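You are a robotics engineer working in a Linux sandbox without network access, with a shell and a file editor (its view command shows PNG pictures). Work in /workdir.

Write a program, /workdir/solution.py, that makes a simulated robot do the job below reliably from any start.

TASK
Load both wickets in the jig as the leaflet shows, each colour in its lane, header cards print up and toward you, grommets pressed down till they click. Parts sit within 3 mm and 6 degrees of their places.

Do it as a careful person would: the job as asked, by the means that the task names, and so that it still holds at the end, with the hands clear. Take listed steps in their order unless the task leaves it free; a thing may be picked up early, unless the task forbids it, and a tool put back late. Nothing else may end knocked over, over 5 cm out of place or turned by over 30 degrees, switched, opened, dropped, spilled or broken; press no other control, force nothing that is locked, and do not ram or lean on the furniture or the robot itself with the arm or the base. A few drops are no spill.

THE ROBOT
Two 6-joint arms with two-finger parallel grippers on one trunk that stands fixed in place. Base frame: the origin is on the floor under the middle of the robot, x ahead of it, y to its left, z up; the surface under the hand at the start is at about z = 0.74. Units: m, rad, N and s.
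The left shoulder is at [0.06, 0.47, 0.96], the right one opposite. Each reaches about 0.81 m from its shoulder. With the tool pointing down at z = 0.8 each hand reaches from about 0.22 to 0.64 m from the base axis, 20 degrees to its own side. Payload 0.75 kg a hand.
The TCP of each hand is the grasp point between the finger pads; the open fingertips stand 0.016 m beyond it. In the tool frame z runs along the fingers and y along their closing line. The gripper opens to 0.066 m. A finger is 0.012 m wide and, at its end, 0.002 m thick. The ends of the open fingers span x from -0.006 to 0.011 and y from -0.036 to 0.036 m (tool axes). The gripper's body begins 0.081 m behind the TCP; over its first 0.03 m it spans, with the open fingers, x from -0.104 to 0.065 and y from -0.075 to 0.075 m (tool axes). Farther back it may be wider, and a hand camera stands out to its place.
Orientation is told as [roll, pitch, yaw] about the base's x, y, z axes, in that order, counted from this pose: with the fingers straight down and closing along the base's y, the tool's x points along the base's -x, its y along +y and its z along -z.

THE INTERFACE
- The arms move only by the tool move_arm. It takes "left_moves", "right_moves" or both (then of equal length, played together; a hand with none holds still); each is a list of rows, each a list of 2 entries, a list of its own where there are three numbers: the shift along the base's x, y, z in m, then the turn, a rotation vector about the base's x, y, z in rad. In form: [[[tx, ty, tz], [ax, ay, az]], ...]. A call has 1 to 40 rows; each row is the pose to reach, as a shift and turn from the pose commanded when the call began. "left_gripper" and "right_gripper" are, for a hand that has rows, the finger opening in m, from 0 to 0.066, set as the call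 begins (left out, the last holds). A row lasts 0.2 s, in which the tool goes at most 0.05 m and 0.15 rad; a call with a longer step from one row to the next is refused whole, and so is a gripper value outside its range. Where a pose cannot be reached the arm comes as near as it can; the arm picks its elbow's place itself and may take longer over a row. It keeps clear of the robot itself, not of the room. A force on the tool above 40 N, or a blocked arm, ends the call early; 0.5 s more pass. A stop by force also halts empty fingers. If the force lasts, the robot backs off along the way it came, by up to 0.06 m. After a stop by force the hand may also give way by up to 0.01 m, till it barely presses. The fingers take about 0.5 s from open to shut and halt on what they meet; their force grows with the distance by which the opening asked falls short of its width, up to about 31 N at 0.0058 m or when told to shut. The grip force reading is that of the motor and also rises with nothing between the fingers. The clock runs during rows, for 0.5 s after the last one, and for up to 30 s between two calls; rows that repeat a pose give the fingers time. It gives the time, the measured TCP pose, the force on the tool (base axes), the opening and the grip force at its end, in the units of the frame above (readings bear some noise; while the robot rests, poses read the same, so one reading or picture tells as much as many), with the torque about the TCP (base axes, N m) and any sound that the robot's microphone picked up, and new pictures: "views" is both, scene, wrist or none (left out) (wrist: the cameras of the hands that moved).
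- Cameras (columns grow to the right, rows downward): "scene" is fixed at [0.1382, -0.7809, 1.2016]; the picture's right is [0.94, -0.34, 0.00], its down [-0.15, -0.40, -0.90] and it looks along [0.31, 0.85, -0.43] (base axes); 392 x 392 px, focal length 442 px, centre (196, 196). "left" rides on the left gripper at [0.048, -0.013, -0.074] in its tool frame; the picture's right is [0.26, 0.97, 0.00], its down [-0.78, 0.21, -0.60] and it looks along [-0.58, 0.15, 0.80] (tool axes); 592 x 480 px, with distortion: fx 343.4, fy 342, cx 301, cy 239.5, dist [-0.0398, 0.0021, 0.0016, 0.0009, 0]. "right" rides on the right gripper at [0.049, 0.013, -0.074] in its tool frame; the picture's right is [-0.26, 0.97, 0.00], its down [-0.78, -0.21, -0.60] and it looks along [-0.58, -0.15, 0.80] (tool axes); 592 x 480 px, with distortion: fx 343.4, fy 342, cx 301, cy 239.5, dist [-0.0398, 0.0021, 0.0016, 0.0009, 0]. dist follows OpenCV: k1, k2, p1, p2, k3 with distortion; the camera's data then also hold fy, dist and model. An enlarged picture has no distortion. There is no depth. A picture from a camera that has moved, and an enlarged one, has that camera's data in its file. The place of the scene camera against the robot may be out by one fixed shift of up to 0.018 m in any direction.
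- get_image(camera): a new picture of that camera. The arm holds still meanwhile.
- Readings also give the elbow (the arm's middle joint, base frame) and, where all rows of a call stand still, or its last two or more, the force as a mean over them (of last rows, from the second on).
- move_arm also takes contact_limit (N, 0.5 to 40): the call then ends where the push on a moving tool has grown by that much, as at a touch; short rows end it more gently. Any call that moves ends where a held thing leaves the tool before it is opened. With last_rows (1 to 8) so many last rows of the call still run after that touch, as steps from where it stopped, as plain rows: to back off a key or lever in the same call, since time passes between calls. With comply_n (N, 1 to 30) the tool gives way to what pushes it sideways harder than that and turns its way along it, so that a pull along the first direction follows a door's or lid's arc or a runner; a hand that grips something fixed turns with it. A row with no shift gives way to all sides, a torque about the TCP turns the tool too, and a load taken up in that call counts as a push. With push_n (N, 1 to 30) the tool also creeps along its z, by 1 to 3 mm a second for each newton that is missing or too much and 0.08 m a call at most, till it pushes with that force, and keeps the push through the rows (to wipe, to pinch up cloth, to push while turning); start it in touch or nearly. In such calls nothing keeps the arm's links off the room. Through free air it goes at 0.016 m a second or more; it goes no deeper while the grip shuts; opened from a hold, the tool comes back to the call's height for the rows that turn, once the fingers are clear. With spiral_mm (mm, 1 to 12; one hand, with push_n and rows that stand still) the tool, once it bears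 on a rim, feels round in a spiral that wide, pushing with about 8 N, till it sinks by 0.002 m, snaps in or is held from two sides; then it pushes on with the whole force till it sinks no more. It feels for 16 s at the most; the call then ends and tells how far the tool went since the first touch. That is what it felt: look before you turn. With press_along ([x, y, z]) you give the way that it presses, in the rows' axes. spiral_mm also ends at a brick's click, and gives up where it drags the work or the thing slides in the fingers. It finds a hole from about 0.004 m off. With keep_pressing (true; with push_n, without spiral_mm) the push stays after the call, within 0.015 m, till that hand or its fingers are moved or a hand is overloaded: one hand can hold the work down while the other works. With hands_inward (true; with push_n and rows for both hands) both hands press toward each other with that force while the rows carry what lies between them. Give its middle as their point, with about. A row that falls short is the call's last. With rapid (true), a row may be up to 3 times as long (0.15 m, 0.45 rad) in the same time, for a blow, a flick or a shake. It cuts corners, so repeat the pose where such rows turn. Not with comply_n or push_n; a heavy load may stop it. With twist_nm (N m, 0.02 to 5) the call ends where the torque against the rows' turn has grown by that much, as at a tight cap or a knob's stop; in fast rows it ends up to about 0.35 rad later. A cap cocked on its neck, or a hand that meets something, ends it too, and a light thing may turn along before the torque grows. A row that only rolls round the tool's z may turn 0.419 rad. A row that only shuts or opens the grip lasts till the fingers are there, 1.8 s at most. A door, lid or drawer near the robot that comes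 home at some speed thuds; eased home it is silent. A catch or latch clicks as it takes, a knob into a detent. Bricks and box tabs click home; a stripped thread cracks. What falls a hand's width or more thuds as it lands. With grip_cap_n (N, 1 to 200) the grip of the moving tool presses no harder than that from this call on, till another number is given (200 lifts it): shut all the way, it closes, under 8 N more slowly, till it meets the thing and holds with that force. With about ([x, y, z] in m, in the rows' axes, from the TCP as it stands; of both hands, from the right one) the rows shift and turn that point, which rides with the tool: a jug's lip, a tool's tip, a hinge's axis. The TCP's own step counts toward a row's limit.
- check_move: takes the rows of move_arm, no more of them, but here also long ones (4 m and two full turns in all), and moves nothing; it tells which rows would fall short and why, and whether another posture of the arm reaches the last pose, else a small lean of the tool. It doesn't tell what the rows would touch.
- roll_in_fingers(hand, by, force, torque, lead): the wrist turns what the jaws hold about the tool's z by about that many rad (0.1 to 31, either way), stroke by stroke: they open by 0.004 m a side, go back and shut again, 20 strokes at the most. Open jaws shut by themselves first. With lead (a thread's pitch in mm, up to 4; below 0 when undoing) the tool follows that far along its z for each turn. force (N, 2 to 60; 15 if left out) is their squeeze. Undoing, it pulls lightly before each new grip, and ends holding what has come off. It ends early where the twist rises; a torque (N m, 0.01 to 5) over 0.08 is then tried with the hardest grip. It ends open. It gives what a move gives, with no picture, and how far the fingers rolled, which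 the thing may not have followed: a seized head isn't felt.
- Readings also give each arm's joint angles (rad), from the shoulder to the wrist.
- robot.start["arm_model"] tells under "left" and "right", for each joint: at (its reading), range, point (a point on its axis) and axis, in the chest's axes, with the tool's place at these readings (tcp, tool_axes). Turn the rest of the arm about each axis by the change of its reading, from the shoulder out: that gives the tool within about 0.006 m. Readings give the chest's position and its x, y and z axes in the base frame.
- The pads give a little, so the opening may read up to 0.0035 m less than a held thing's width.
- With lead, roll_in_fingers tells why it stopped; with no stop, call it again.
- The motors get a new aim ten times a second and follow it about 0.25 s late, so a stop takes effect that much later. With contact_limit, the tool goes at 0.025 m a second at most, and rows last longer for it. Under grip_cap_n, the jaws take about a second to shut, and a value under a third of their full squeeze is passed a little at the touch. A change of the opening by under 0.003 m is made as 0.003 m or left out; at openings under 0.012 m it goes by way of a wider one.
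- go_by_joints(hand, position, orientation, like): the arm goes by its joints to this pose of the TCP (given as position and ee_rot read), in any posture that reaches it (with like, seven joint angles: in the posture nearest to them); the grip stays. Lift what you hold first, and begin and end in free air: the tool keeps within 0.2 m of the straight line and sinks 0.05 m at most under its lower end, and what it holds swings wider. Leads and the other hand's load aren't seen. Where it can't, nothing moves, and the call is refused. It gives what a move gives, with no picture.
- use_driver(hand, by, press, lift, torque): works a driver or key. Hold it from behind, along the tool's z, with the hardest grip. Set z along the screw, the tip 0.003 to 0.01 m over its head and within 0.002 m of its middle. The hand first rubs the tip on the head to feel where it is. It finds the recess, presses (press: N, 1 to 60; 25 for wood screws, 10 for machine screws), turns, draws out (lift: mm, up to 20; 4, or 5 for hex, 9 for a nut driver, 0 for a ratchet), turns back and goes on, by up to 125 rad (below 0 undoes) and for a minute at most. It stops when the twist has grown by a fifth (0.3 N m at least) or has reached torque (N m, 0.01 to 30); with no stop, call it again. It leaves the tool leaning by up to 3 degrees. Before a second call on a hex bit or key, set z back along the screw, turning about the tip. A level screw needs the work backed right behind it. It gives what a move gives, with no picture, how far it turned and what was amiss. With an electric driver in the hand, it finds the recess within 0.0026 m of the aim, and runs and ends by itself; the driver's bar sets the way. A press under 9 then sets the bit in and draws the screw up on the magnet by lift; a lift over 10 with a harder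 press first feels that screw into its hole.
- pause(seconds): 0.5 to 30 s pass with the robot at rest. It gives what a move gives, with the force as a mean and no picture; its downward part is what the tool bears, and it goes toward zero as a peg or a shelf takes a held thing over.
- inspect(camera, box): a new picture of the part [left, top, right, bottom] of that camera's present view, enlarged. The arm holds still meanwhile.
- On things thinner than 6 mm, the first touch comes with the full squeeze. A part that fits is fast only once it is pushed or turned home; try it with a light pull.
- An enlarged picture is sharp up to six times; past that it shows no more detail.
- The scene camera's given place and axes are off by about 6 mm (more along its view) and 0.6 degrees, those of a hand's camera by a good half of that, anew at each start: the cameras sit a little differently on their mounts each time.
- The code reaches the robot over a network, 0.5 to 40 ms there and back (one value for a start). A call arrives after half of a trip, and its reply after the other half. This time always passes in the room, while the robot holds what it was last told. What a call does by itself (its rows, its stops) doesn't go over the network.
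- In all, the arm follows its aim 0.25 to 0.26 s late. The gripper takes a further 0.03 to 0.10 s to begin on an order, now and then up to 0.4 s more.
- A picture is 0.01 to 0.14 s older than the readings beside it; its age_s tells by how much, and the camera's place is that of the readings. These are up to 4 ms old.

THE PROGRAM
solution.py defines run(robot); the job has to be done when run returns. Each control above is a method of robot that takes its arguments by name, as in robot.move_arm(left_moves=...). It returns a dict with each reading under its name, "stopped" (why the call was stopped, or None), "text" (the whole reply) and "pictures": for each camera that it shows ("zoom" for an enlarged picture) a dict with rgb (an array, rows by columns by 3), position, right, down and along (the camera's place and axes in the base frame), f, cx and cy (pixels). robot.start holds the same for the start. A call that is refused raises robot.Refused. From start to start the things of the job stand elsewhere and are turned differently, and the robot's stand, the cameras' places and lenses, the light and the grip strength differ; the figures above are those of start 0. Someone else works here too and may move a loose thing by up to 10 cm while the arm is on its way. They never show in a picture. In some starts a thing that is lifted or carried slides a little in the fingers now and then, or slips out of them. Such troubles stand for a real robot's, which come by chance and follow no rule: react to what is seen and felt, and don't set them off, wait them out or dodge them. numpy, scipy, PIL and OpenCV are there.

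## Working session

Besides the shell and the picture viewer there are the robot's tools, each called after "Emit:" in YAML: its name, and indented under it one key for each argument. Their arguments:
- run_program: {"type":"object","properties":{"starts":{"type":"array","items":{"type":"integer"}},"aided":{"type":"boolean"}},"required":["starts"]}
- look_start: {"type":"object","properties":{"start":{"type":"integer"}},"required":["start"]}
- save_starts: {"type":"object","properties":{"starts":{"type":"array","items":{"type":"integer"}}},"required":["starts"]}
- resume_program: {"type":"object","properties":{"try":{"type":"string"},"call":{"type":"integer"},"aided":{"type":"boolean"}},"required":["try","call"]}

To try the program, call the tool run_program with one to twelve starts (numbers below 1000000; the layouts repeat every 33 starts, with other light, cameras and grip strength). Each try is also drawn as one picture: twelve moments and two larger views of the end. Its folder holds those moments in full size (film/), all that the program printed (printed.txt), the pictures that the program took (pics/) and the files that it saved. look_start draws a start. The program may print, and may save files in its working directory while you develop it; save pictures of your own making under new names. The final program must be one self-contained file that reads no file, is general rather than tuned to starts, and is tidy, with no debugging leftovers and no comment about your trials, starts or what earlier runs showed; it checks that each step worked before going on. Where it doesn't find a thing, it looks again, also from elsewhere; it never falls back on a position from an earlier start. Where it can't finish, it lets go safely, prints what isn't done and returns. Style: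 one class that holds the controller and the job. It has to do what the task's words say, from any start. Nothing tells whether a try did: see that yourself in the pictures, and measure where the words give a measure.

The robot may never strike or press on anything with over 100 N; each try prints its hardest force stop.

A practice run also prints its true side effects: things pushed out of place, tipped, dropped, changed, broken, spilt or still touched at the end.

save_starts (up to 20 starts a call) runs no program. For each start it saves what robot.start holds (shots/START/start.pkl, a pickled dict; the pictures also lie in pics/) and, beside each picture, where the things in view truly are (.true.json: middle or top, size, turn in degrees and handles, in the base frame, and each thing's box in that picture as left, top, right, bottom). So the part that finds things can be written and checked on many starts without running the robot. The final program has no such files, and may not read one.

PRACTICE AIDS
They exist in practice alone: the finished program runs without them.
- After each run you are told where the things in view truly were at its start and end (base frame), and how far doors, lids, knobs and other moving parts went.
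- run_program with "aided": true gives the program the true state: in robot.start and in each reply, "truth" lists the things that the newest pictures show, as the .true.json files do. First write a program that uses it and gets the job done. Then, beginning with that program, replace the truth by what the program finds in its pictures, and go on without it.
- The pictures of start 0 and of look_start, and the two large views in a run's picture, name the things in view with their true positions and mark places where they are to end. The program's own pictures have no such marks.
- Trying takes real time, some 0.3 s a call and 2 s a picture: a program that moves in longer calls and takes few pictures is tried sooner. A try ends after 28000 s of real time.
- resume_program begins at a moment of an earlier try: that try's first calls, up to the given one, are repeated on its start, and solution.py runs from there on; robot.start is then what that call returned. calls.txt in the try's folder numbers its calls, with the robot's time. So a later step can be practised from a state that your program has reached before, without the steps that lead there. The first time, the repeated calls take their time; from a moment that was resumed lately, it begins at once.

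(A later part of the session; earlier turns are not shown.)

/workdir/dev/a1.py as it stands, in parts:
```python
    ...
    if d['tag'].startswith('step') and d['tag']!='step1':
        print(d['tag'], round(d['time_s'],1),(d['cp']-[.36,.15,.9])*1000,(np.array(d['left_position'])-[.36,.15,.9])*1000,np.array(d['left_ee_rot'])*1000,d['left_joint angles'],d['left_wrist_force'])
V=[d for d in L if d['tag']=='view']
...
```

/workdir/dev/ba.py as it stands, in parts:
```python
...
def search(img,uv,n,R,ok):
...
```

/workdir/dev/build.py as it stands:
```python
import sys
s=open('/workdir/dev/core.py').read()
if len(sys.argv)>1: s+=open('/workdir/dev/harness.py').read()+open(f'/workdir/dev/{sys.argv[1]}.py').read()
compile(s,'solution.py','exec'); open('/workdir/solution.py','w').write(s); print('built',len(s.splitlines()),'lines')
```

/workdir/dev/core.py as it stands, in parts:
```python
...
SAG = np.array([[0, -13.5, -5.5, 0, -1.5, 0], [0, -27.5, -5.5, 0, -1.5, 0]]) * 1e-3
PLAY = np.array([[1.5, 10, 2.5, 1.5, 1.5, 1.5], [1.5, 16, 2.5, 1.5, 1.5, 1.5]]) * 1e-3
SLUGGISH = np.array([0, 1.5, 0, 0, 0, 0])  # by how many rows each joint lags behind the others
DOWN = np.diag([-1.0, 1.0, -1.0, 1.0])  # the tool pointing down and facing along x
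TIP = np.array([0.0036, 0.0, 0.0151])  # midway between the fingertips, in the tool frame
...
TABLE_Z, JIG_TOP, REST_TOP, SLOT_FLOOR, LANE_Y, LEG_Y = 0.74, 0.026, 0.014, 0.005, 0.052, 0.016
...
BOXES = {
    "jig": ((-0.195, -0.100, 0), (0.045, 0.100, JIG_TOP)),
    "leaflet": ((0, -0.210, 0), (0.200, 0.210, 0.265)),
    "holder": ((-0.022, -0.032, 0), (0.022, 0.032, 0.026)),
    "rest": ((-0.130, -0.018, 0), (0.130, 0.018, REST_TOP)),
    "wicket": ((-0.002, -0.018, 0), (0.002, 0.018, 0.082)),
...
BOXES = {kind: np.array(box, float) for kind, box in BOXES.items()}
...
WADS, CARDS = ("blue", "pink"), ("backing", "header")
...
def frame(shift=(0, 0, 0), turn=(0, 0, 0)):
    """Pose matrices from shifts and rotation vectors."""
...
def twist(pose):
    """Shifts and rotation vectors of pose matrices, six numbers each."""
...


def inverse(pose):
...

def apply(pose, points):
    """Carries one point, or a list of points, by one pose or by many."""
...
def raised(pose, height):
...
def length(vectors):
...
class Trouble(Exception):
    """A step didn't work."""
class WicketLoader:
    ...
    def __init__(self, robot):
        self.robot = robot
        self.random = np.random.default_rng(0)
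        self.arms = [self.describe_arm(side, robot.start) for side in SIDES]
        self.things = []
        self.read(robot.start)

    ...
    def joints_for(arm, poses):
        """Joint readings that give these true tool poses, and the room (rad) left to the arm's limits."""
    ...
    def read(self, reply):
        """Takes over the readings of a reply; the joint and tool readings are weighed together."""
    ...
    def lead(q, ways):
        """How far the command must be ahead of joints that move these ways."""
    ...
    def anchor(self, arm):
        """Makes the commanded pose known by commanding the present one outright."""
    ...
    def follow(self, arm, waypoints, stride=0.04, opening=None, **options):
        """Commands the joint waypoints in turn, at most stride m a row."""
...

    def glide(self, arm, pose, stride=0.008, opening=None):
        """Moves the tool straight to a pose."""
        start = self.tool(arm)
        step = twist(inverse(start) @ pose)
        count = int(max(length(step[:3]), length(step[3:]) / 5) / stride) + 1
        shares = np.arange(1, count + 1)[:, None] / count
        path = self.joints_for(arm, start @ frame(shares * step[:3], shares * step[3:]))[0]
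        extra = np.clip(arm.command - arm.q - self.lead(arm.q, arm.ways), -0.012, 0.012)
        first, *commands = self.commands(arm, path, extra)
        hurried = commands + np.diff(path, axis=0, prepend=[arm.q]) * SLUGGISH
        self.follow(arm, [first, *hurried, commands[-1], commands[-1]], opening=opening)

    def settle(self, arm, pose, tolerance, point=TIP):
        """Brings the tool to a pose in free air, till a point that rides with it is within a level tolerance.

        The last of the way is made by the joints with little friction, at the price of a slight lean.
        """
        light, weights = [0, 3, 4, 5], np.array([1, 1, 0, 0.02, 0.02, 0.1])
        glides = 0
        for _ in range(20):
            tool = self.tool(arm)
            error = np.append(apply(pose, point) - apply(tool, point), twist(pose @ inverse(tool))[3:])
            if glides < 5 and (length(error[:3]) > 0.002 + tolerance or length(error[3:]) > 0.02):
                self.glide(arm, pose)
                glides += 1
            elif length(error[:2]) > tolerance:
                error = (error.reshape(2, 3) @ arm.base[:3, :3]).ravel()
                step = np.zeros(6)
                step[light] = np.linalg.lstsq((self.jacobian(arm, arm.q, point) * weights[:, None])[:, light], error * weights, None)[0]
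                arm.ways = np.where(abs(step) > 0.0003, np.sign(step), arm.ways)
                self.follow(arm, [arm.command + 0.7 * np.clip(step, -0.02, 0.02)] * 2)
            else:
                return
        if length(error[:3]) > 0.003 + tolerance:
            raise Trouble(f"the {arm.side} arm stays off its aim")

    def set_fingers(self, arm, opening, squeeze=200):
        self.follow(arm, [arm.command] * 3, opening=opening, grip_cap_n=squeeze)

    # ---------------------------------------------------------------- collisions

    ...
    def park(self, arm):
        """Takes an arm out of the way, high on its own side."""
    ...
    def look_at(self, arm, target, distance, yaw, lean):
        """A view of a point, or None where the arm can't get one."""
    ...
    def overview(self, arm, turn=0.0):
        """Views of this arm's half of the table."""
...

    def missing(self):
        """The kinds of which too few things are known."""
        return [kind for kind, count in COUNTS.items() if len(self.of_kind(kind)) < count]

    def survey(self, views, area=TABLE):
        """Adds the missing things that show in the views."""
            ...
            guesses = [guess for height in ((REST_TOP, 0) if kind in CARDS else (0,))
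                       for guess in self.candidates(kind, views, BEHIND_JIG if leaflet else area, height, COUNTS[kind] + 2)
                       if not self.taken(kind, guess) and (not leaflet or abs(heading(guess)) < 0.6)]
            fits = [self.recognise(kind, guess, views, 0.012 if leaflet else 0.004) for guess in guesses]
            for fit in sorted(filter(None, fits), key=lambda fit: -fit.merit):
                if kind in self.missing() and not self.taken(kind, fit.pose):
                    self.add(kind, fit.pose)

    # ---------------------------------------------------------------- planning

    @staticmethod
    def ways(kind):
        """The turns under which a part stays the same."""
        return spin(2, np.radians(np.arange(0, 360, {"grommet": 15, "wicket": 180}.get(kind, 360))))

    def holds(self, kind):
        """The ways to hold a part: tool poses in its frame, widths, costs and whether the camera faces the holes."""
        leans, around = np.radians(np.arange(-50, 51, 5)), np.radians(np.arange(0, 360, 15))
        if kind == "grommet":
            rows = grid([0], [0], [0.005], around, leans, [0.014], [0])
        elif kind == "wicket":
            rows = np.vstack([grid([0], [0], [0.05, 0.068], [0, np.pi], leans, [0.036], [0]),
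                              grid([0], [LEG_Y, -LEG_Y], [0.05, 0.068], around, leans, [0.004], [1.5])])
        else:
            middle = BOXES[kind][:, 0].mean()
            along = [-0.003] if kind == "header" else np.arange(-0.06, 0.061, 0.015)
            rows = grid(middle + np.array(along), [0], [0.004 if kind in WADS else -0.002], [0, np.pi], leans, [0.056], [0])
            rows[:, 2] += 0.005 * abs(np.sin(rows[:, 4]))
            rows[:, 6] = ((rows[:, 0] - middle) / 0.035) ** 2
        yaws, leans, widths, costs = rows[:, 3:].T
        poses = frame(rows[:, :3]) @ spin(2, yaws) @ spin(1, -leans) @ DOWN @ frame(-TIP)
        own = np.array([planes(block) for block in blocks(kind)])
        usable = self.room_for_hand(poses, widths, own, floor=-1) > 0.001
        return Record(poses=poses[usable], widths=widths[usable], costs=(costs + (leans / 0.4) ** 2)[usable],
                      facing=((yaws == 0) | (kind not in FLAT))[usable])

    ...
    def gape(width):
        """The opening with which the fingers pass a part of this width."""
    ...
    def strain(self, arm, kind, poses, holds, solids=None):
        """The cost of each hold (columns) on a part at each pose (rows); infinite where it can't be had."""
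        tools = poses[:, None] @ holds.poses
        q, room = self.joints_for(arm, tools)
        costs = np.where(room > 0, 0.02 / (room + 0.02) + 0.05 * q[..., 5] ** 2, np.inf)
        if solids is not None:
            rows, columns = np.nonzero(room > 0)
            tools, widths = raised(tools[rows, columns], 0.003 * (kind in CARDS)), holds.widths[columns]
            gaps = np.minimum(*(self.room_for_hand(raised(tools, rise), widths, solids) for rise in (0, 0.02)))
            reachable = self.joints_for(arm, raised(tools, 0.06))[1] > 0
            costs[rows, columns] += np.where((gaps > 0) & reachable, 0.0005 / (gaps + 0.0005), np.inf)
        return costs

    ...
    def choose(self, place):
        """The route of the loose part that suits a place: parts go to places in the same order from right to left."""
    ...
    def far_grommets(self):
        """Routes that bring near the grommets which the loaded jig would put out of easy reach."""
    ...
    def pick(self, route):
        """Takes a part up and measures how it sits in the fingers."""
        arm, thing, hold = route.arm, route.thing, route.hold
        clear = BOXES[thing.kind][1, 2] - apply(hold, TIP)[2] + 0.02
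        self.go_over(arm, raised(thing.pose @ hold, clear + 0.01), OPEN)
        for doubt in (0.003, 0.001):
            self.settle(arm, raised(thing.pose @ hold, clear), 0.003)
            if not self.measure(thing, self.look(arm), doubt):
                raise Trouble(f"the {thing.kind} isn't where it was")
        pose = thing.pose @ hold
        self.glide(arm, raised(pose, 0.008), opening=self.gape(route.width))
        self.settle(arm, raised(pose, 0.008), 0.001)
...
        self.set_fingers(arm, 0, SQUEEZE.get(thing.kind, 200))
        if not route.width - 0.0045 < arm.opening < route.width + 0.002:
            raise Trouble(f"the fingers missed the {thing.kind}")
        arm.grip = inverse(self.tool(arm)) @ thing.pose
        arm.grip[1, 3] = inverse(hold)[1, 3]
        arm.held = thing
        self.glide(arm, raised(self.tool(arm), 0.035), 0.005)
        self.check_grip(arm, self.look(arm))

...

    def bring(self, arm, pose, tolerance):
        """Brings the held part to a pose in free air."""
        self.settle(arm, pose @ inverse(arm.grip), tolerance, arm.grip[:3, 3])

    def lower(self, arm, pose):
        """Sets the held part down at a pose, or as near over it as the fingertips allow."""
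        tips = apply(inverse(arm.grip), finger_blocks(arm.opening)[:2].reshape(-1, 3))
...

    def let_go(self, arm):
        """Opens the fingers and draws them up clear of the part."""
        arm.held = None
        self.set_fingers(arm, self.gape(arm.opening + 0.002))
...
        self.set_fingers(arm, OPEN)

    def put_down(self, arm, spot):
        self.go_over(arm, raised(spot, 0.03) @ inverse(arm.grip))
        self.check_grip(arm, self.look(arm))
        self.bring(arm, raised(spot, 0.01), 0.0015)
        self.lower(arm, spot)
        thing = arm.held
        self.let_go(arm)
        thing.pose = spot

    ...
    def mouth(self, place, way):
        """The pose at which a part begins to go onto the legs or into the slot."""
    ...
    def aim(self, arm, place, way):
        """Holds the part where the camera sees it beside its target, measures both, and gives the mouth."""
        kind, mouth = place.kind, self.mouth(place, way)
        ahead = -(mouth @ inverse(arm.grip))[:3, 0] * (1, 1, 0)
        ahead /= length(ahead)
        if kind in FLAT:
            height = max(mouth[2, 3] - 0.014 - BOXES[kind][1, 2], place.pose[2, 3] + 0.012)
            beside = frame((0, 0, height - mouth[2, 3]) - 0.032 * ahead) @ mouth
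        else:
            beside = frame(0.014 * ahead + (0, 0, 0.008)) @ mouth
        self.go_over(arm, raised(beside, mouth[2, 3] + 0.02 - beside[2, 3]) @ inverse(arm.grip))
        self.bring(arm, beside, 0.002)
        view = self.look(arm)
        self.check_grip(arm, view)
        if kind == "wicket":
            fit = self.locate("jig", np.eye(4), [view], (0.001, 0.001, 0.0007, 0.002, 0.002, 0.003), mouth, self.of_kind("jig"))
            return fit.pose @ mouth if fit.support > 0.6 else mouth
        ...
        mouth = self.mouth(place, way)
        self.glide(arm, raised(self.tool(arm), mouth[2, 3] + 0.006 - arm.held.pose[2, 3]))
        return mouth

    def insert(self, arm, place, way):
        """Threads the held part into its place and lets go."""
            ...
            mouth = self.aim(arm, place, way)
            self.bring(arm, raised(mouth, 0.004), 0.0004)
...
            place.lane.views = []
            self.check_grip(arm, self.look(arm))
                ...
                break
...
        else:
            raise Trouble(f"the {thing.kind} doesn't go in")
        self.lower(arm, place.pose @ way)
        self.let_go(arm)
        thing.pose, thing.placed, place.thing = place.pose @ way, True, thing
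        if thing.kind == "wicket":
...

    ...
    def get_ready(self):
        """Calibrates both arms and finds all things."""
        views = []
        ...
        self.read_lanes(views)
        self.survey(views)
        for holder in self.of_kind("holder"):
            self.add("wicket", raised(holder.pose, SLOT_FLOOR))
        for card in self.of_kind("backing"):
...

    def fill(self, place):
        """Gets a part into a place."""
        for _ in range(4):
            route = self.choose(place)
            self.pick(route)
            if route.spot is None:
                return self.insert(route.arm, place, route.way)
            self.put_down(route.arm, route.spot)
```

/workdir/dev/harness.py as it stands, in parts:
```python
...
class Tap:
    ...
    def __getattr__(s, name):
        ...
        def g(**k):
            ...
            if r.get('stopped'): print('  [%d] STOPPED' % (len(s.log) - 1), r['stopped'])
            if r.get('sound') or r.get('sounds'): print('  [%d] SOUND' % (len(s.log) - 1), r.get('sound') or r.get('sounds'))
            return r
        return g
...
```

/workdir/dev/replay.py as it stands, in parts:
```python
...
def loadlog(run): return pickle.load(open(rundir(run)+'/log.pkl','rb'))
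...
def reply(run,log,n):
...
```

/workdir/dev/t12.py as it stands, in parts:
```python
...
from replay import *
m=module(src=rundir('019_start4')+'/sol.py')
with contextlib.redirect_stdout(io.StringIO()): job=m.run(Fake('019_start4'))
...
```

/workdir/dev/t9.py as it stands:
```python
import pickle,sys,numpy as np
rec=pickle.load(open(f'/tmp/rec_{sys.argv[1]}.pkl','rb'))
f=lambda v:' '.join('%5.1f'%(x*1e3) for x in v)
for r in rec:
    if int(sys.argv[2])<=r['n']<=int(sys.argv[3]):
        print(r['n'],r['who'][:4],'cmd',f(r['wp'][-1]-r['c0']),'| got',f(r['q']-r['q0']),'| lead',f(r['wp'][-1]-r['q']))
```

```bash
cd /workdir && python - <<'E'
s=open('dev/core.py').read()
s=s.replace("SLUGGISH = np.array([0, 1.5, 0, 0, 0, 0])  # by how many rows each joint lags behind the others\n","")
s=s.replace("PLAY = np.array([[1.5, 10, 2.5, 1.5, 1.5, 1.5], [1.5, 16, 2.5, 1.5, 1.5, 1.5]]) * 1e-3","PLAY = np.array([[1.3, 10, 2, 1.2, 0.3, 1.2], [1.3, 16, 2, 1.2, 0.3, 1.2]]) * 1e-3")
a=s.index("    def glide("); b=s.index("    def set_fingers")
s=s[:a]+'''    def glide(self, arm, pose, stride=0.008, opening=None):
        """Moves the tool straight to a pose. What the command leads by beyond the rule is kept up."""
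        start = self.tool(arm)
        step = twist(inverse(start) @ pose)
        count = int(max(length(step[:3]), length(step[3:]) / 5) / stride) + 1
        shares = np.arange(1, count + 1)[:, None] / count
        path = self.joints_for(arm, start @ frame(shares * step[:3], shares * step[3:]))[0]
        commands = self.commands(arm, path, np.clip(arm.command - arm.q - self.lead(arm.q, arm.ways), -0.012, 0.012))
        self.follow(arm, commands + commands[-1:] * 2, opening=opening)

    def rise(self, arm, height, stride=0.008, opening=None):
        """Moves the tool straight up, or down."""
        self.glide(arm, raised(self.tool(arm), height), stride, opening)

    def miss(self, arm, pose, point):
        """The shift of a point that rides with the tool, and the turn, still needed to reach a tool pose."""
        tool = self.tool(arm)
        return np.append(apply(pose, point) - apply(tool, point), twist(pose @ inverse(tool))[3:])

    def settle(self, arm, pose, point=TIP):
        """Brings the tool to within a few millimetres of a pose in free air."""
        for attempt in range(7):
            miss = self.miss(arm, pose, point)
            if length(miss[:3]) < 0.0025 + 0.0003 * attempt and length(miss[3:]) < 0.02:
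                return
            if attempt == 3:
                self.anchor(arm)
            self.glide(arm, pose)
        raise Trouble(f"the {arm.side} arm stays off its aim")

    def trim(self, arm, pose, point, tolerance):
        """Takes out a point's level miss with the joints that have little friction, at the price of a slight lean."""
        light, weights = [0, 3, 4, 5], np.array([1, 1, 0, 0.02, 0.02, 0.1])
        for attempt in range(12):
            miss = self.miss(arm, pose, point)
            if length(miss[:2]) < tolerance * (1 + attempt / 12):
                return
            jacobian = self.jacobian(arm, arm.q, point)[:, light] * weights[:, None]
            step = np.zeros(6)
            step[light] = np.linalg.lstsq(jacobian, (miss.reshape(2, 3) @ arm.base[:3, :3]).ravel() * weights, None)[0]
            arm.ways = np.where(abs(step) > 0.0003, np.sign(step), arm.ways)
            self.follow(arm, [arm.command + 0.7 * np.clip(step, -0.02, 0.02)] * 2)

    def approach(self, arm, pose, point, tolerance):
        """Comes down on a pose in small steps, so that all joints are under way and a point is on its line."""
        self.settle(arm, raised(pose, 0.008), point)
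        for height, slack in ((0.004, 1.6), (0, 1)):
            self.rise(arm, min(self.miss(arm, pose, point)[2] + height, -0.001), 0.002)
            self.trim(arm, pose, point, slack * tolerance)

'''+s[b:]
s=s.replace('''            self.settle(arm, raised(thing.pose @ hold, clear), 0.003)
''','''            self.settle(arm, raised(thing.pose @ hold, clear))
''')
s=s.replace('''        self.glide(arm, raised(pose, 0.008), opening=self.gape(route.width))
        self.settle(arm, raised(pose, 0.008), 0.001)
        self.glide(arm, pose, 0.004)
''','''        self.set_fingers(arm, self.gape(route.width))
        self.approach(arm, raised(pose, 0.005), TIP, 0.0008)
        self.rise(arm, self.miss(arm, pose, TIP)[2], 0.002)
''')
s=s.replace("self.glide(arm, raised(self.tool(arm), 0.035), 0.005)","self.rise(arm, 0.035, 0.005)")
a=s.index("    def bring("); b=s.index("    def lower(")
s=s[:a]+s[b:]
s=s.replace("self.glide(arm, raised(self.tool(arm), 0.05))","self.rise(arm, 0.05)")
s=s.replace("        self.bring(arm, raised(spot, 0.01), 0.0015)\n","        self.settle(arm, raised(spot, 0.012) @ inverse(arm.grip))\n")
s=s.replace("self.bring(arm, beside, 0.002)","self.settle(arm, beside @ inverse(arm.grip))")
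s=s.replace("self.glide(arm, raised(self.tool(arm), mouth[2, 3] + 0.006 - arm.held.pose[2, 3]))","self.rise(arm, mouth[2, 3] + 0.012 - arm.held.pose[2, 3])")
s=s.replace('''            self.bring(arm, raised(mouth, 0.004), 0.0004)
            self.glide(arm, raised(mouth, -0.010) @ inverse(arm.grip), 0.002)
''','''            self.approach(arm, raised(mouth, 0.002) @ inverse(arm.grip), arm.grip[:3, 3], 0.0005)
            self.rise(arm, mouth[2, 3] - 0.011 - thing.pose[2, 3], 0.002)
''')
s=s.replace("self.glide(arm, raised(self.tool(arm), 0.02))","self.rise(arm, 0.025)")
open('dev/core.py','w').write(s)
s=open('dev/harness.py').read()
a=s.index("    def settle("); b=s.index("    def set_fingers")
s=s[:a]+'''    def approach(s, arm, pose, point, tol):
        n = s.n(); super().approach(arm, pose, point, tol)
        if s.verbose: print('  [%d] approach x%d (%.1f %.1f %.1f)' % (s.n(), s.n() - n, *(-s.miss(arm, pose, point)[:3] * 1e3)))
    def glide(s, arm, pose, *a, **k):
        super().glide(arm, pose, *a, **k)
        who = sys._getframe(1).f_code.co_name
        if who == 'rise': who = sys._getframe(2).f_code.co_name
        if s.verbose and a and a[0] < 0.0045 and who != 'approach': print('  [%d] %s (%.1f %.1f %.1f)' % (s.n(), who, *(-s.miss(arm, pose, arm.grip[:3, 3] if arm.held else TIP)[:3] * 1e3)))
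'''+s[b:]
open('dev/harness.py','w').write(s)
E
cat > dev/e2.py <<'E'
def experiment(job):
    job.verbose=False
    job.get_ready()
    print('missing',job.missing())
    for i,place in enumerate(job.places[:10]):
        job.verbose=i in (2,4,8)
        job.fill(place)
    for arm in job.arms: job.park(arm)
E
python dev/build.py e2
```

```text
built 1283 lines
```

Emit:
run_program:
  starts: [16]
  aided: true

```text
start 16: the program ran to its end; ended at 516 s after 301 calls; force stops 0; side effects: none; picture: runs/020_start16/film.png
truly, at the start (base frame, m): wire wicket middle [0.484, 0.156, 0.786], turned -61.0 degrees; backing card middle [0.524, 0.347, 0.756], turned -92.0 degrees; blue bag wad middle [0.371, 0.202, 0.747], turned -12.0 degrees; blue bag wad middle [0.549, 0.459, 0.747], turned 102.0 degrees; header card middle [0.676, 0.342, 0.756], turned -92.0 degrees; wire wicket middle [0.634, -0.117, 0.786], turned -115.0 degrees; backing card middle [0.386, -0.351, 0.756], turned -88.0 degrees; pink bag wad middle [0.35, -0.169, 0.747], turned -99.0 degrees; pink bag wad middle [0.399, -0.268, 0.747], turned -92.0 degrees; header card middle [0.538, -0.346, 0.756], turned -88.0 degrees; rubber grommet middle [0.626, -0.022, 0.746], turned 160.0 degrees; rubber grommet middle [0.645, 0.118, 0.746], turned -171.0 degrees; rubber grommet middle [0.6, -0.295, 0.746], turned -13.0 degrees; rubber grommet middle [0.431, -0.435, 0.746], turned -143.0 degrees; wire holder middle [0.484, 0.156, 0.753], turned -61.0 degrees; card rest middle [0.433, -0.349, 0.747], turned -88.0 degrees
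truly, at the end (base frame, m): wire wicket middle [0.53, 0.052, 0.786], turned -90.0 degrees; backing card middle [0.452, 0.051, 0.768], turned -90.0 degrees; blue bag wad middle [0.452, 0.053, 0.777], turned -90.0 degrees; blue bag wad middle [0.549, 0.459, 0.747], turned 102.0 degrees; header card middle [0.675, 0.342, 0.756], turned -92.0 degrees; backing card middle [0.454, -0.052, 0.768], turned -90.0 degrees; pink bag wad middle [0.437, -0.164, 0.747], turned -99.0 degrees; pink bag wad middle [0.399, -0.268, 0.747], turned -92.0 degrees; header card middle [0.538, -0.346, 0.756], turned -88.0 degrees; rubber grommet middle [0.626, -0.022, 0.746], turned 160.0 degrees; rubber grommet middle [0.645, 0.118, 0.746], turned -171.0 degrees; rubber grommet middle [0.6, -0.295, 0.746], turned -13.0 degrees; rubber grommet middle [0.431, -0.435, 0.746], turned -143.0 degrees; card rest middle [0.433, -0.349, 0.747], turned -88.0 degrees; wire holder middle [0.633, -0.117, 0.753], turned -115.0 degrees; wire holder middle [0.484, 0.158, 0.753], turned -61.0 degrees
-0.0 0.1|0.2 -0.1 0.0)
  [179] #92 measure_w wick s0.98 n44 c1.0 (0.0 -0.3 -0.1|0.2 0.4 -0.1)
  [188] approach x8 (0.2 0.4 -4.5)
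  [189] insert (1.4 -1.5 6.4)
  [190] #93 check_gri back s0.95 n206 c1.0 (-0.1 0.0 0.1|-0.0 -0.1 0.0)
  [194] #94 check_gri back s0.94 n215 c1.0 (0.0 -0.0 -0.0|-0.0 0.0 0.0)
  [194] #95 measure_w wick s0.98 n44 c1.0 (0.0 -0.0 -0.0|-0.1 -0.1 0.1)
  [200] approach x5 (0.1 0.3 1.2)
  [201] insert (1.1 -1.4 3.7)
  [202] #96 check_gri back s0.98 n202 c1.0 (0.0 -0.0 -0.0|0.0 -0.0 -0.0)
  [203] lower (0.2 -0.5 1.2)
  [207] #97 measure_w wick s0.96 n98 c1.0 (0.1 -0.1 0.0|-0.1 0.1 -0.1)
  [207] #98 measure back s0.96 n170 c1.0 (0.8 -0.3 -1.4|0.0 -0.0 0.3)
[207] PICK back r c0.6 y-0 l-0 at(-77,0,-2)
[253] PICK blue l c0.6 y-0 l-0 at(-77,0,4)
  [258] #107 measure blue s1.00 n207 c1.0 (-0.2 -0.2 -0.1|0.0 0.0 -0.0)
  [259] #108 measure blue s1.00 n207 c1.0 (-0.1 -0.1 0.1|0.0 0.0 -0.0)
  [263] approach x3 (-0.5 -0.2 0.5)
  [264] pick (0.1 0.1 -0.7)
  [265] shut 55.1 mm 27 N
  [267] #109 check_gri blue s1.00 n216 c1.0 (-0.5 0.1 0.1|-0.2 -0.1 0.1)
  [270] #110 check_gri blue s0.96 n217 c1.0 (0.4 -0.0 -0.3|-0.0 0.0 -0.0)
  [270] #111 measure_w wick s0.97 n110 c1.0 (0.0 0.0 0.1|0.0 -0.1 -0.3)
  [280] approach x9 (-0.1 0.6 -3.8)
  [281] insert (1.3 -1.4 5.9)
  [282] #112 check_gri blue s0.99 n217 c1.0 (-0.0 0.1 -0.1|-0.1 0.2 0.1)
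  [286] #113 check_gri blue s0.97 n217 c1.0 (0.0 -0.0 0.1|0.1 -0.3 -0.1)
  [286] #114 measure_w wick s0.98 n43 c1.0 (0.0 -0.0 -0.2|-0.0 -0.1 0.0)
  [290] approach x3 (0.3 0.3 1.3)
  [291] insert (0.5 -0.8 1.8)
  [292] #115 check_gri blue s0.99 n216 c1.0 (0.0 0.1 -0.1|0.0 0.2 0.1)
  [293] lower (-0.0 0.9 -0.8)
  [297] #116 measure_w wick s0.95 n76 c1.0 (-0.0 0.3 0.5|-0.1 0.0 0.1)
  [297] #117 measure blue s0.98 n172 c0.9 (-0.0 0.9 0.2|0.0 -0.0 0.0)
[297] PICK pink r c0.4 y-0 l-0 at(-77,0,4)
Traceback (most recent call last):
  File "solution.py", line 1270, in run
    try: experiment(job)
         ~~~~~~~~~~^^^^^
  File "solution.py", line 1282, in experiment
    job.fill(place)
    ~~~~~~~~^^^^^^^
  File "solution.py", line 1203, in fill
    self.pick(route)
    ~~~~~~~~~^^^^^^^
  File "solution.py", line 1256, in pick
    print('[%d] PICK' % s.n(), desc(r)); return super().pick(r)
                                                ~~~~~~~~~~~~^^^
  File "solution.py", line 1061, in pick
    raise Trouble(f"the {thing.kind} isn't where it was")
<run_path>.Trouble: the pink isn't where it was

calls 302 real 223 s robot 516 s
```

```bash
cd /workdir/dev && cp ../solution.py ../runs/020_start16/sol.py && python t8.py 020_start16 && python t9.py 020_start16 180 189; python t9.py 020_start16 271 281; python - <<'E'
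from replay import *
import re
L=loadlog('019_start4')['log']
print([l for l in L[223][2]['text'].split('\n') if not re.match('(left|right|chest|time)',l)])
L=loadlog('020_start16')['log']; print(L[185][2]['left_joint angles'])
import collections
print(collections.Counter(re.sub(r'[-\d.]+','#',x)[:150] for l in L for x in l[2].get('text','').split('\n') if not re.match('(left|right|chest|time|truth)',x)).most_common(8))
E
```

```text
180 glid cmd   0.1 -65.7 -38.5   0.5  71.1  -4.1 | got   0.4 -27.0 -36.5   0.5  75.3  -4.9 | lead   2.2 -40.0 -14.5  -0.2   2.5  -1.5
181 glid cmd  47.3 148.8 -239.0  -1.7 111.5  48.0 | got  48.9 118.9 -244.1   0.2 115.9  46.8 | lead   0.7 -10.1  -9.4  -2.1  -1.9  -0.2
182 glid cmd  -6.7   0.7   9.1  -1.9  -5.0  -3.6 | got  -5.8   0.1  12.5   0.1 -12.6  -2.9 | lead  -0.2  -9.5 -12.8  -4.2   5.7  -0.9
183 glid cmd  -0.0   1.8   4.2  -0.0  -6.1   0.1 | got  -0.2   0.9   4.2  -0.1  -5.2  -0.1 | lead   0.0  -8.6 -12.8  -4.1   4.9  -0.7
184 glid cmd  -0.0   3.8   7.9  -0.0 -11.7   0.3 | got   0.2   7.1  -1.4  -1.6  -0.6   0.2 | lead  -0.2 -11.8  -3.5  -2.6  -6.2  -0.6
185 trim cmd   1.2   0.0   0.0  -0.3  -1.7   1.4 | got   0.0   0.1  -0.2   0.0  -0.1   0.0 | lead   0.9 -11.9  -3.3  -2.9  -7.8   0.7
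186 trim cmd   1.2   0.0   0.0  -0.3  -1.5   1.4 | got  -0.1   2.1  -1.5   0.3   0.4  -0.1 | lead   2.2 -14.0  -1.9  -3.5  -9.7   2.2
187 trim cmd   1.2   0.0   0.0  -0.5  -1.5   1.4 | got   0.4   0.2  15.0  -2.1 -18.5   1.4 | lead   3.0 -14.2 -16.9  -2.0   7.3   2.2
188 trim cmd   0.9   0.0   0.0   0.9  -1.2   0.8 | got   2.5  -0.2  -0.2  -0.1  -0.8   1.7 | lead   1.5 -14.0 -16.7  -1.0   6.9   1.3
189 glid cmd  -0.0   8.2  13.7  -0.1 -20.8   0.6 | got  -0.1   8.2  -7.9   0.1  -5.3  -0.0 | lead   1.5 -13.9   4.9  -1.2  -8.6   1.9
271 glid cmd   0.2 -82.3 -56.1   0.2 105.5  -0.6 | got   1.4 -54.6 -45.9  -0.6 106.6   2.1 | lead   0.7 -39.3 -19.9   0.1   2.9  -2.9
272 glid cmd  44.0 152.4 -230.4   8.4 100.0  42.6 | got  44.8 115.4 -221.2   4.2  92.2  35.4 | lead  -0.1  -2.2 -29.1   4.3  10.6   4.3
273 glid cmd  -6.0   8.1  -0.0   1.8   7.8   7.2 | got  -4.9  11.7  -7.7   5.0  12.1   8.8 | lead  -1.2  -5.8 -21.4   1.1   6.3   2.7
274 glid cmd   4.1 -34.8  -0.0  -5.6  -4.9  -4.0 | got   0.5  -1.1  -8.8  -0.7   5.9   0.9 | lead   2.4 -39.5 -12.6  -3.8  -4.5  -2.2
275 glid cmd  -0.0  34.4  13.2   0.0 -12.3  -0.0 | got   1.9   0.4  16.0  -4.9 -21.3   2.6 | lead   0.4  -5.5 -15.5   1.2   4.5  -4.8
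276 glid cmd  -0.0   2.6   6.6  -0.0  -9.2   0.0 | got  -0.3   0.8   3.3   0.1  -9.3  -0.2 | lead   0.7  -3.6 -12.2   1.1   4.6  -4.6
277 trim cmd  -0.5   0.0   0.0   1.7   2.8  -3.4 | got   0.0   7.3  -1.7   1.8   9.5  -8.6 | lead   0.2 -10.9 -10.6   0.9  -2.2   0.7
278 trim cmd  -0.5   0.0   0.0   0.4  -5.7   2.5 | got  -0.1   1.1  -3.7   2.4  -0.2  -0.2 | lead  -0.2 -12.0  -6.8  -1.1  -7.6   3.4
279 trim cmd  -0.4   0.0   0.0  -1.4  -2.9   2.7 | got   0.3   0.6   7.5  -2.1 -15.3   7.2 | lead  -0.9 -12.6 -14.3  -0.4   4.7  -1.1
280 trim cmd  -0.6   0.0   0.0   0.2   1.4  -2.2 | got   0.1  -0.2   0.1  -0.3   5.1   0.6 | lead  -1.6 -12.4 -14.4   0.1   1.0  -4.0
281 glid cmd  -0.0   8.0  15.1  -0.0 -23.8   0.0 | got  -0.2   1.4  10.1   0.6 -21.7  -0.3 | lead  -1.4  -5.8  -9.4  -0.4  -1.1  -3.6
[]
[0.815, 0.967, 0.0, 0.737, 0.003, 1.438, 0.838]
[]
```

```bash
cd /workdir && python - <<'E'
s=open('dev/core.py').read()
s=s.replace("DOWN = np.diag","STIFFNESS = np.array([43, 265, 227, 10, 37, 10])  # N m per rad\nDOWN = np.diag")
s=s.replace('''    def approach(self, arm, pose, point, tolerance):''','''    def sink(self, arm, pose, point, stride=0.002):
        """Lowers the tool till a point is at a pose's height. False if it stays above."""
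        for _ in range(3):
            if self.miss(arm, pose, point)[2] < -0.001:
                self.rise(arm, self.miss(arm, pose, point)[2], stride)
        return self.miss(arm, pose, point)[2] > -0.002

    def approach(self, arm, pose, point, tolerance):''')
s=s.replace("costs = np.where(room > 0, 0.02 / (room + 0.02) + 0.05 * q[..., 5] ** 2, np.inf)","costs = np.where(room > 0, 0.02 / (abs(room) + 0.02) + 0.05 * q[..., 5] ** 2 + 0.4 / q[..., 2] ** 4, np.inf)")
s=s.replace("costs=(costs + (leans / 0.4) ** 2)[usable]","costs=(costs + 2 * leans ** 2 + 12 * leans ** 4)[usable]")
s=s.replace('''        pose = thing.pose @ hold
        self.set_fingers(arm, self.gape(route.width))
        self.approach(arm, raised(pose, 0.005), TIP, 0.0008)
        self.rise(arm, self.miss(arm, pose, TIP)[2], 0.002)
''','''        pose = thing.pose @ hold
        if thing.kind in CARDS and abs(thing.pose[2, 3] - REST_TOP) > 0.005:
            pose = raised(pose, 0.0015)  # on a bare top the fingertips can't pass under the card
        self.set_fingers(arm, self.gape(route.width))
        self.approach(arm, raised(pose, 0.005), TIP, 0.0008)
        self.sink(arm, pose, TIP)
''')
s=s.replace('''                raise Trouble(f"the {thing.kind} isn't where it was")''','''                self.forget(thing)
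                raise Trouble(f"the {thing.kind} isn't where it was")''')
s=s.replace('''        self.glide(arm, raised(pose, max(-tips[:, 2].min(), 0)) @ inverse(arm.grip), 0.004)
''','''        pose = raised(pose, max(-tips[:, 2].min(), 0)) @ inverse(arm.grip)
        self.glide(arm, raised(pose, 0.002), 0.004)
        self.trim(arm, pose, apply(arm.grip, BOXES[arm.held.kind].mean(0)), 0.0008)
        self.sink(arm, pose, arm.grip[:3, 3])
''')
s=s.replace('''            self.rise(arm, mouth[2, 3] - 0.011 - thing.pose[2, 3], 0.002)
''','''            self.sink(arm, raised(mouth, -0.010) @ inverse(arm.grip), arm.grip[:3, 3])
''')
s=s.replace('''        self.lower(arm, place.pose @ way)
        self.let_go(arm)
        thing.pose, thing.placed''','''        if thing.kind == "grommet":
            self.press(arm, place.pose @ way @ inverse(arm.grip))
        else:
            self.lower(arm, place.pose @ way)
        self.let_go(arm)
        thing.pose, thing.placed''')
s=s.replace('''    def let_go(self, arm):''','''    def press(self, arm, pose):
        """Pushes the tool down toward a pose, harder step by step, till a click is heard."""
        point, clicked = arm.grip[:3, 3], False
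        for force in range(0, 34, 3):
            q = self.joints_for(arm, raised(pose, max(-self.miss(arm, pose, point)[2] - 0.005, 0)))[0]
            push = -force * self.jacobian(arm, q, point)[2] / STIFFNESS
            self.follow(arm, self.commands(arm, [q], push)[1:] * 2, 0.004)
            clicked = "click" in self.reply["text"]
            if clicked:
                break
        self.follow(arm, [arm.q + self.lead(arm.q, 0)], 0.01)
        return clicked

    def let_go(self, arm):''')
s=s.replace('''    def missing(self):''','''    def forget(self, thing):
        """Strikes a thing that isn't where it was; a wicket that has gone from its holder took the holder along."""
        self.last_seen = apply(thing.pose, BOXES[thing.kind].mean(0)) * (1, 1, 0)
        self.things = [other for other in self.things if other is not thing]

    def missing(self):''')
s=s.replace("        self.things = []\n","        self.things, self.lanes, self.places, self.last_seen = [], [], [], None\n")
s=s.replace('''    # ---------------------------------------------------------------- planning
''','''    def search(self):
        """Looks for the missing things: around where one was last seen, then all over, from changing sides."""
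        if self.missing() and self.last_seen is not None:
            arm = min(self.arms, key=lambda arm: length(apply(arm.base, arm.shoulder) - self.last_seen))
            views = [self.look_at(arm, self.last_seen + (x, y, 0), 0.3, yaw, -0.3)
                     for x, y, yaw in ((0.05, 0, 0), (-0.03, 0.06, 0.5), (-0.03, -0.06, -0.5))]
            self.survey([view for view in views if view], self.last_seen[:2] + [[-0.25], [0.25]])
        for turn in (0, 0.7, -0.7):
            if self.missing():
                self.survey([view for arm in self.arms for view in self.overview(arm, turn * arm.outward)])

    # ---------------------------------------------------------------- planning
''')
a=s.index("    def fill(self")
s=s[:a]+'''    def fill(self, place):
        """Gets a part into a place."""
        for _ in range(6):
            try:
                self.search()
                route = self.choose(place)
                self.pick(route)
                if route.spot is None:
                    return self.insert(route.arm, place, route.way)
                self.put_down(route.arm, route.spot)
            except Trouble as trouble:
                print(trouble)
                if any(arm.held for arm in self.arms):
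                    raise
'''
s=s.replace("        self.survey(views)\n        for holder","        self.survey(views)\n        self.search()\n        for holder")
open('dev/core.py','w').write(s)
s=open('dev/harness.py').read()
s=s.replace("            if r.get('sound') or r.get('sounds'): print('  [%d] SOUND' % (len(s.log) - 1), r.get('sound') or r.get('sounds'))\n","            odd = [x[:120] for x in r.get('text', '').split('\\n') if x and not x.startswith(('left', 'right', 'chest', 'time', 'truth', 'stopped'))]\n            if odd: print('  [%d] TEXT' % (len(s.log) - 1), odd)\n")
s=s.replace("    def set_fingers(","""    def follow(s, arm, *a, **k):
        super().follow(arm, *a, **k)
        if s.verbose and sys._getframe(1).f_code.co_name == 'press': print('  [%d] press' % s.n(), (arm.held.pose[:3, 3] * 1e3).round(1), s.reply[arm.side + '_wrist_force'], ((arm.command - arm.q) * 1e3).round())
    def set_fingers(""")
s=s.replace("if s.verbose and a and a[0] < 0.0045 and who != 'approach'","if s.verbose and a and a[0] < 0.0045 and who not in ('approach', 'lower')")
open('dev/harness.py','w').write(s)
E
cat > dev/e2.py <<'E'
def experiment(job):
    job.verbose=False
    job.get_ready()
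    for route in job.far_grommets():
        job.pick(route); job.put_down(route.arm,route.spot)
    for i,place in enumerate(job.places):
        job.verbose=i in (10,)
        job.fill(place)
    for arm in job.arms: job.park(arm)
E
python dev/build.py e2
```

```text
built 1341 lines
```

Emit:
run_program:
  starts: [16]
  aided: true

```text
start 16: the program ran to its end; ended at 877 s after 525 calls; force stops 0; side effects: wk head1 is still touched; picture: runs/021_start16/film.png
truly, at the start (base frame, m): wire wicket middle [0.484, 0.156, 0.786], turned -61.0 degrees; backing card middle [0.524, 0.347, 0.756], turned -92.0 degrees; blue bag wad middle [0.371, 0.202, 0.747], turned -12.0 degrees; blue bag wad middle [0.549, 0.459, 0.747], turned 102.0 degrees; header card middle [0.676, 0.342, 0.756], turned -92.0 degrees; wire wicket middle [0.634, -0.117, 0.786], turned -115.0 degrees; backing card middle [0.386, -0.351, 0.756], turned -88.0 degrees; pink bag wad middle [0.35, -0.169, 0.747], turned -99.0 degrees; pink bag wad middle [0.399, -0.268, 0.747], turned -92.0 degrees; header card middle [0.538, -0.346, 0.756], turned -88.0 degrees; rubber grommet middle [0.626, -0.022, 0.746], turned 160.0 degrees; rubber grommet middle [0.645, 0.118, 0.746], turned -171.0 degrees; rubber grommet middle [0.6, -0.295, 0.746], turned -13.0 degrees; rubber grommet middle [0.431, -0.435, 0.746], turned -143.0 degrees; wire holder middle [0.484, 0.156, 0.753], turned -61.0 degrees; card rest middle [0.433, -0.349, 0.747], turned -88.0 degrees
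truly, at the end (base frame, m): wire wicket middle [0.53, 0.053, 0.787], turned -90.0 degrees; backing card middle [0.453, 0.052, 0.768], turned -90.0 degrees; blue bag wad middle [0.453, 0.052, 0.777], turned -90.0 degrees; blue bag wad middle [0.453, 0.054, 0.791], turned -90.0 degrees; header card middle [0.525, 0.055, 0.8], turned -87.0 degrees; wire wicket middle [0.532, -0.052, 0.786], turned -90.0 degrees; backing card middle [0.453, -0.053, 0.768], turned -90.0 degrees; pink bag wad middle [0.454, -0.051, 0.777], turned -90.0 degrees; pink bag wad middle [0.455, -0.052, 0.791], turned -90.0 degrees; header card middle [0.53, -0.049, 0.827], turned -91.0 degrees; rubber grommet middle [0.645, 0.118, 0.746], turned -171.0 degrees; wire holder middle [0.634, -0.117, 0.753], turned -114.0 degrees; wire holder middle [0.484, 0.157, 0.753], turned -61.0 degrees; leaflet middle [0.801, 0.006, 0.873], turned -86.0 degrees; card rest middle [0.433, -0.349, 0.747], turned -88.0 degrees; card rest middle [0.571, 0.346, 0.747], turned -92.0 degrees
[70] PICK grom r c11.0 y30 l40 at(0,0,5) VIA(-278,-36,0,86)
[99] PICK wick l c1.8 y-0 l25 at(0,0,50)
[157] PICK wick r c3.4 y60 l25 at(0,-16,50)
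[197] PICK back l c1.0 y-0 l10 at(-77,0,-1)
[233] PICK back r c1.0 y-0 l10 at(-77,0,-1)
[280] PICK blue l c1.0 y-0 l10 at(-77,0,5)
[320] PICK pink r c0.8 y-0 l10 at(-77,0,5)
[369] PICK blue l c1.5 y-0 l10 at(-77,0,5)
[411] PICK pink r c0.9 y-0 l10 at(-77,0,5)
[454] PICK head l c1.8 y-0 l25 at(-8,0,0)
[494] PICK head r c1.5 y-0 l20 at(-8,0,-0)
the header doesn't show in the fingers
Traceback (most recent call last):
  File "solution.py", line 1327, in run
    try: experiment(job)
         ~~~~~~~~~~^^^^^
  File "solution.py", line 1340, in experiment
    job.fill(place)
    ~~~~~~~~^^^^^^^
  File "solution.py", line 1254, in fill
    return self.insert(route.arm, place, route.way)
           ~~~~~~~~~~~^^^^^^^^^^^^^^^^^^^^^^^^^^^^^
  File "solution.py", line 1194, in insert
    self.check_grip(arm, self.look(arm))
    ~~~~~~~~~~~~~~~^^^^^^^^^^^^^^^^^^^^^
  File "solution.py", line 1107, in check_grip
    raise Trouble(f"the {thing.kind} doesn't show in the fingers")
<run_path>.Trouble: the header doesn't show in the fingers

calls 526 real 376 s robot 876 s
```

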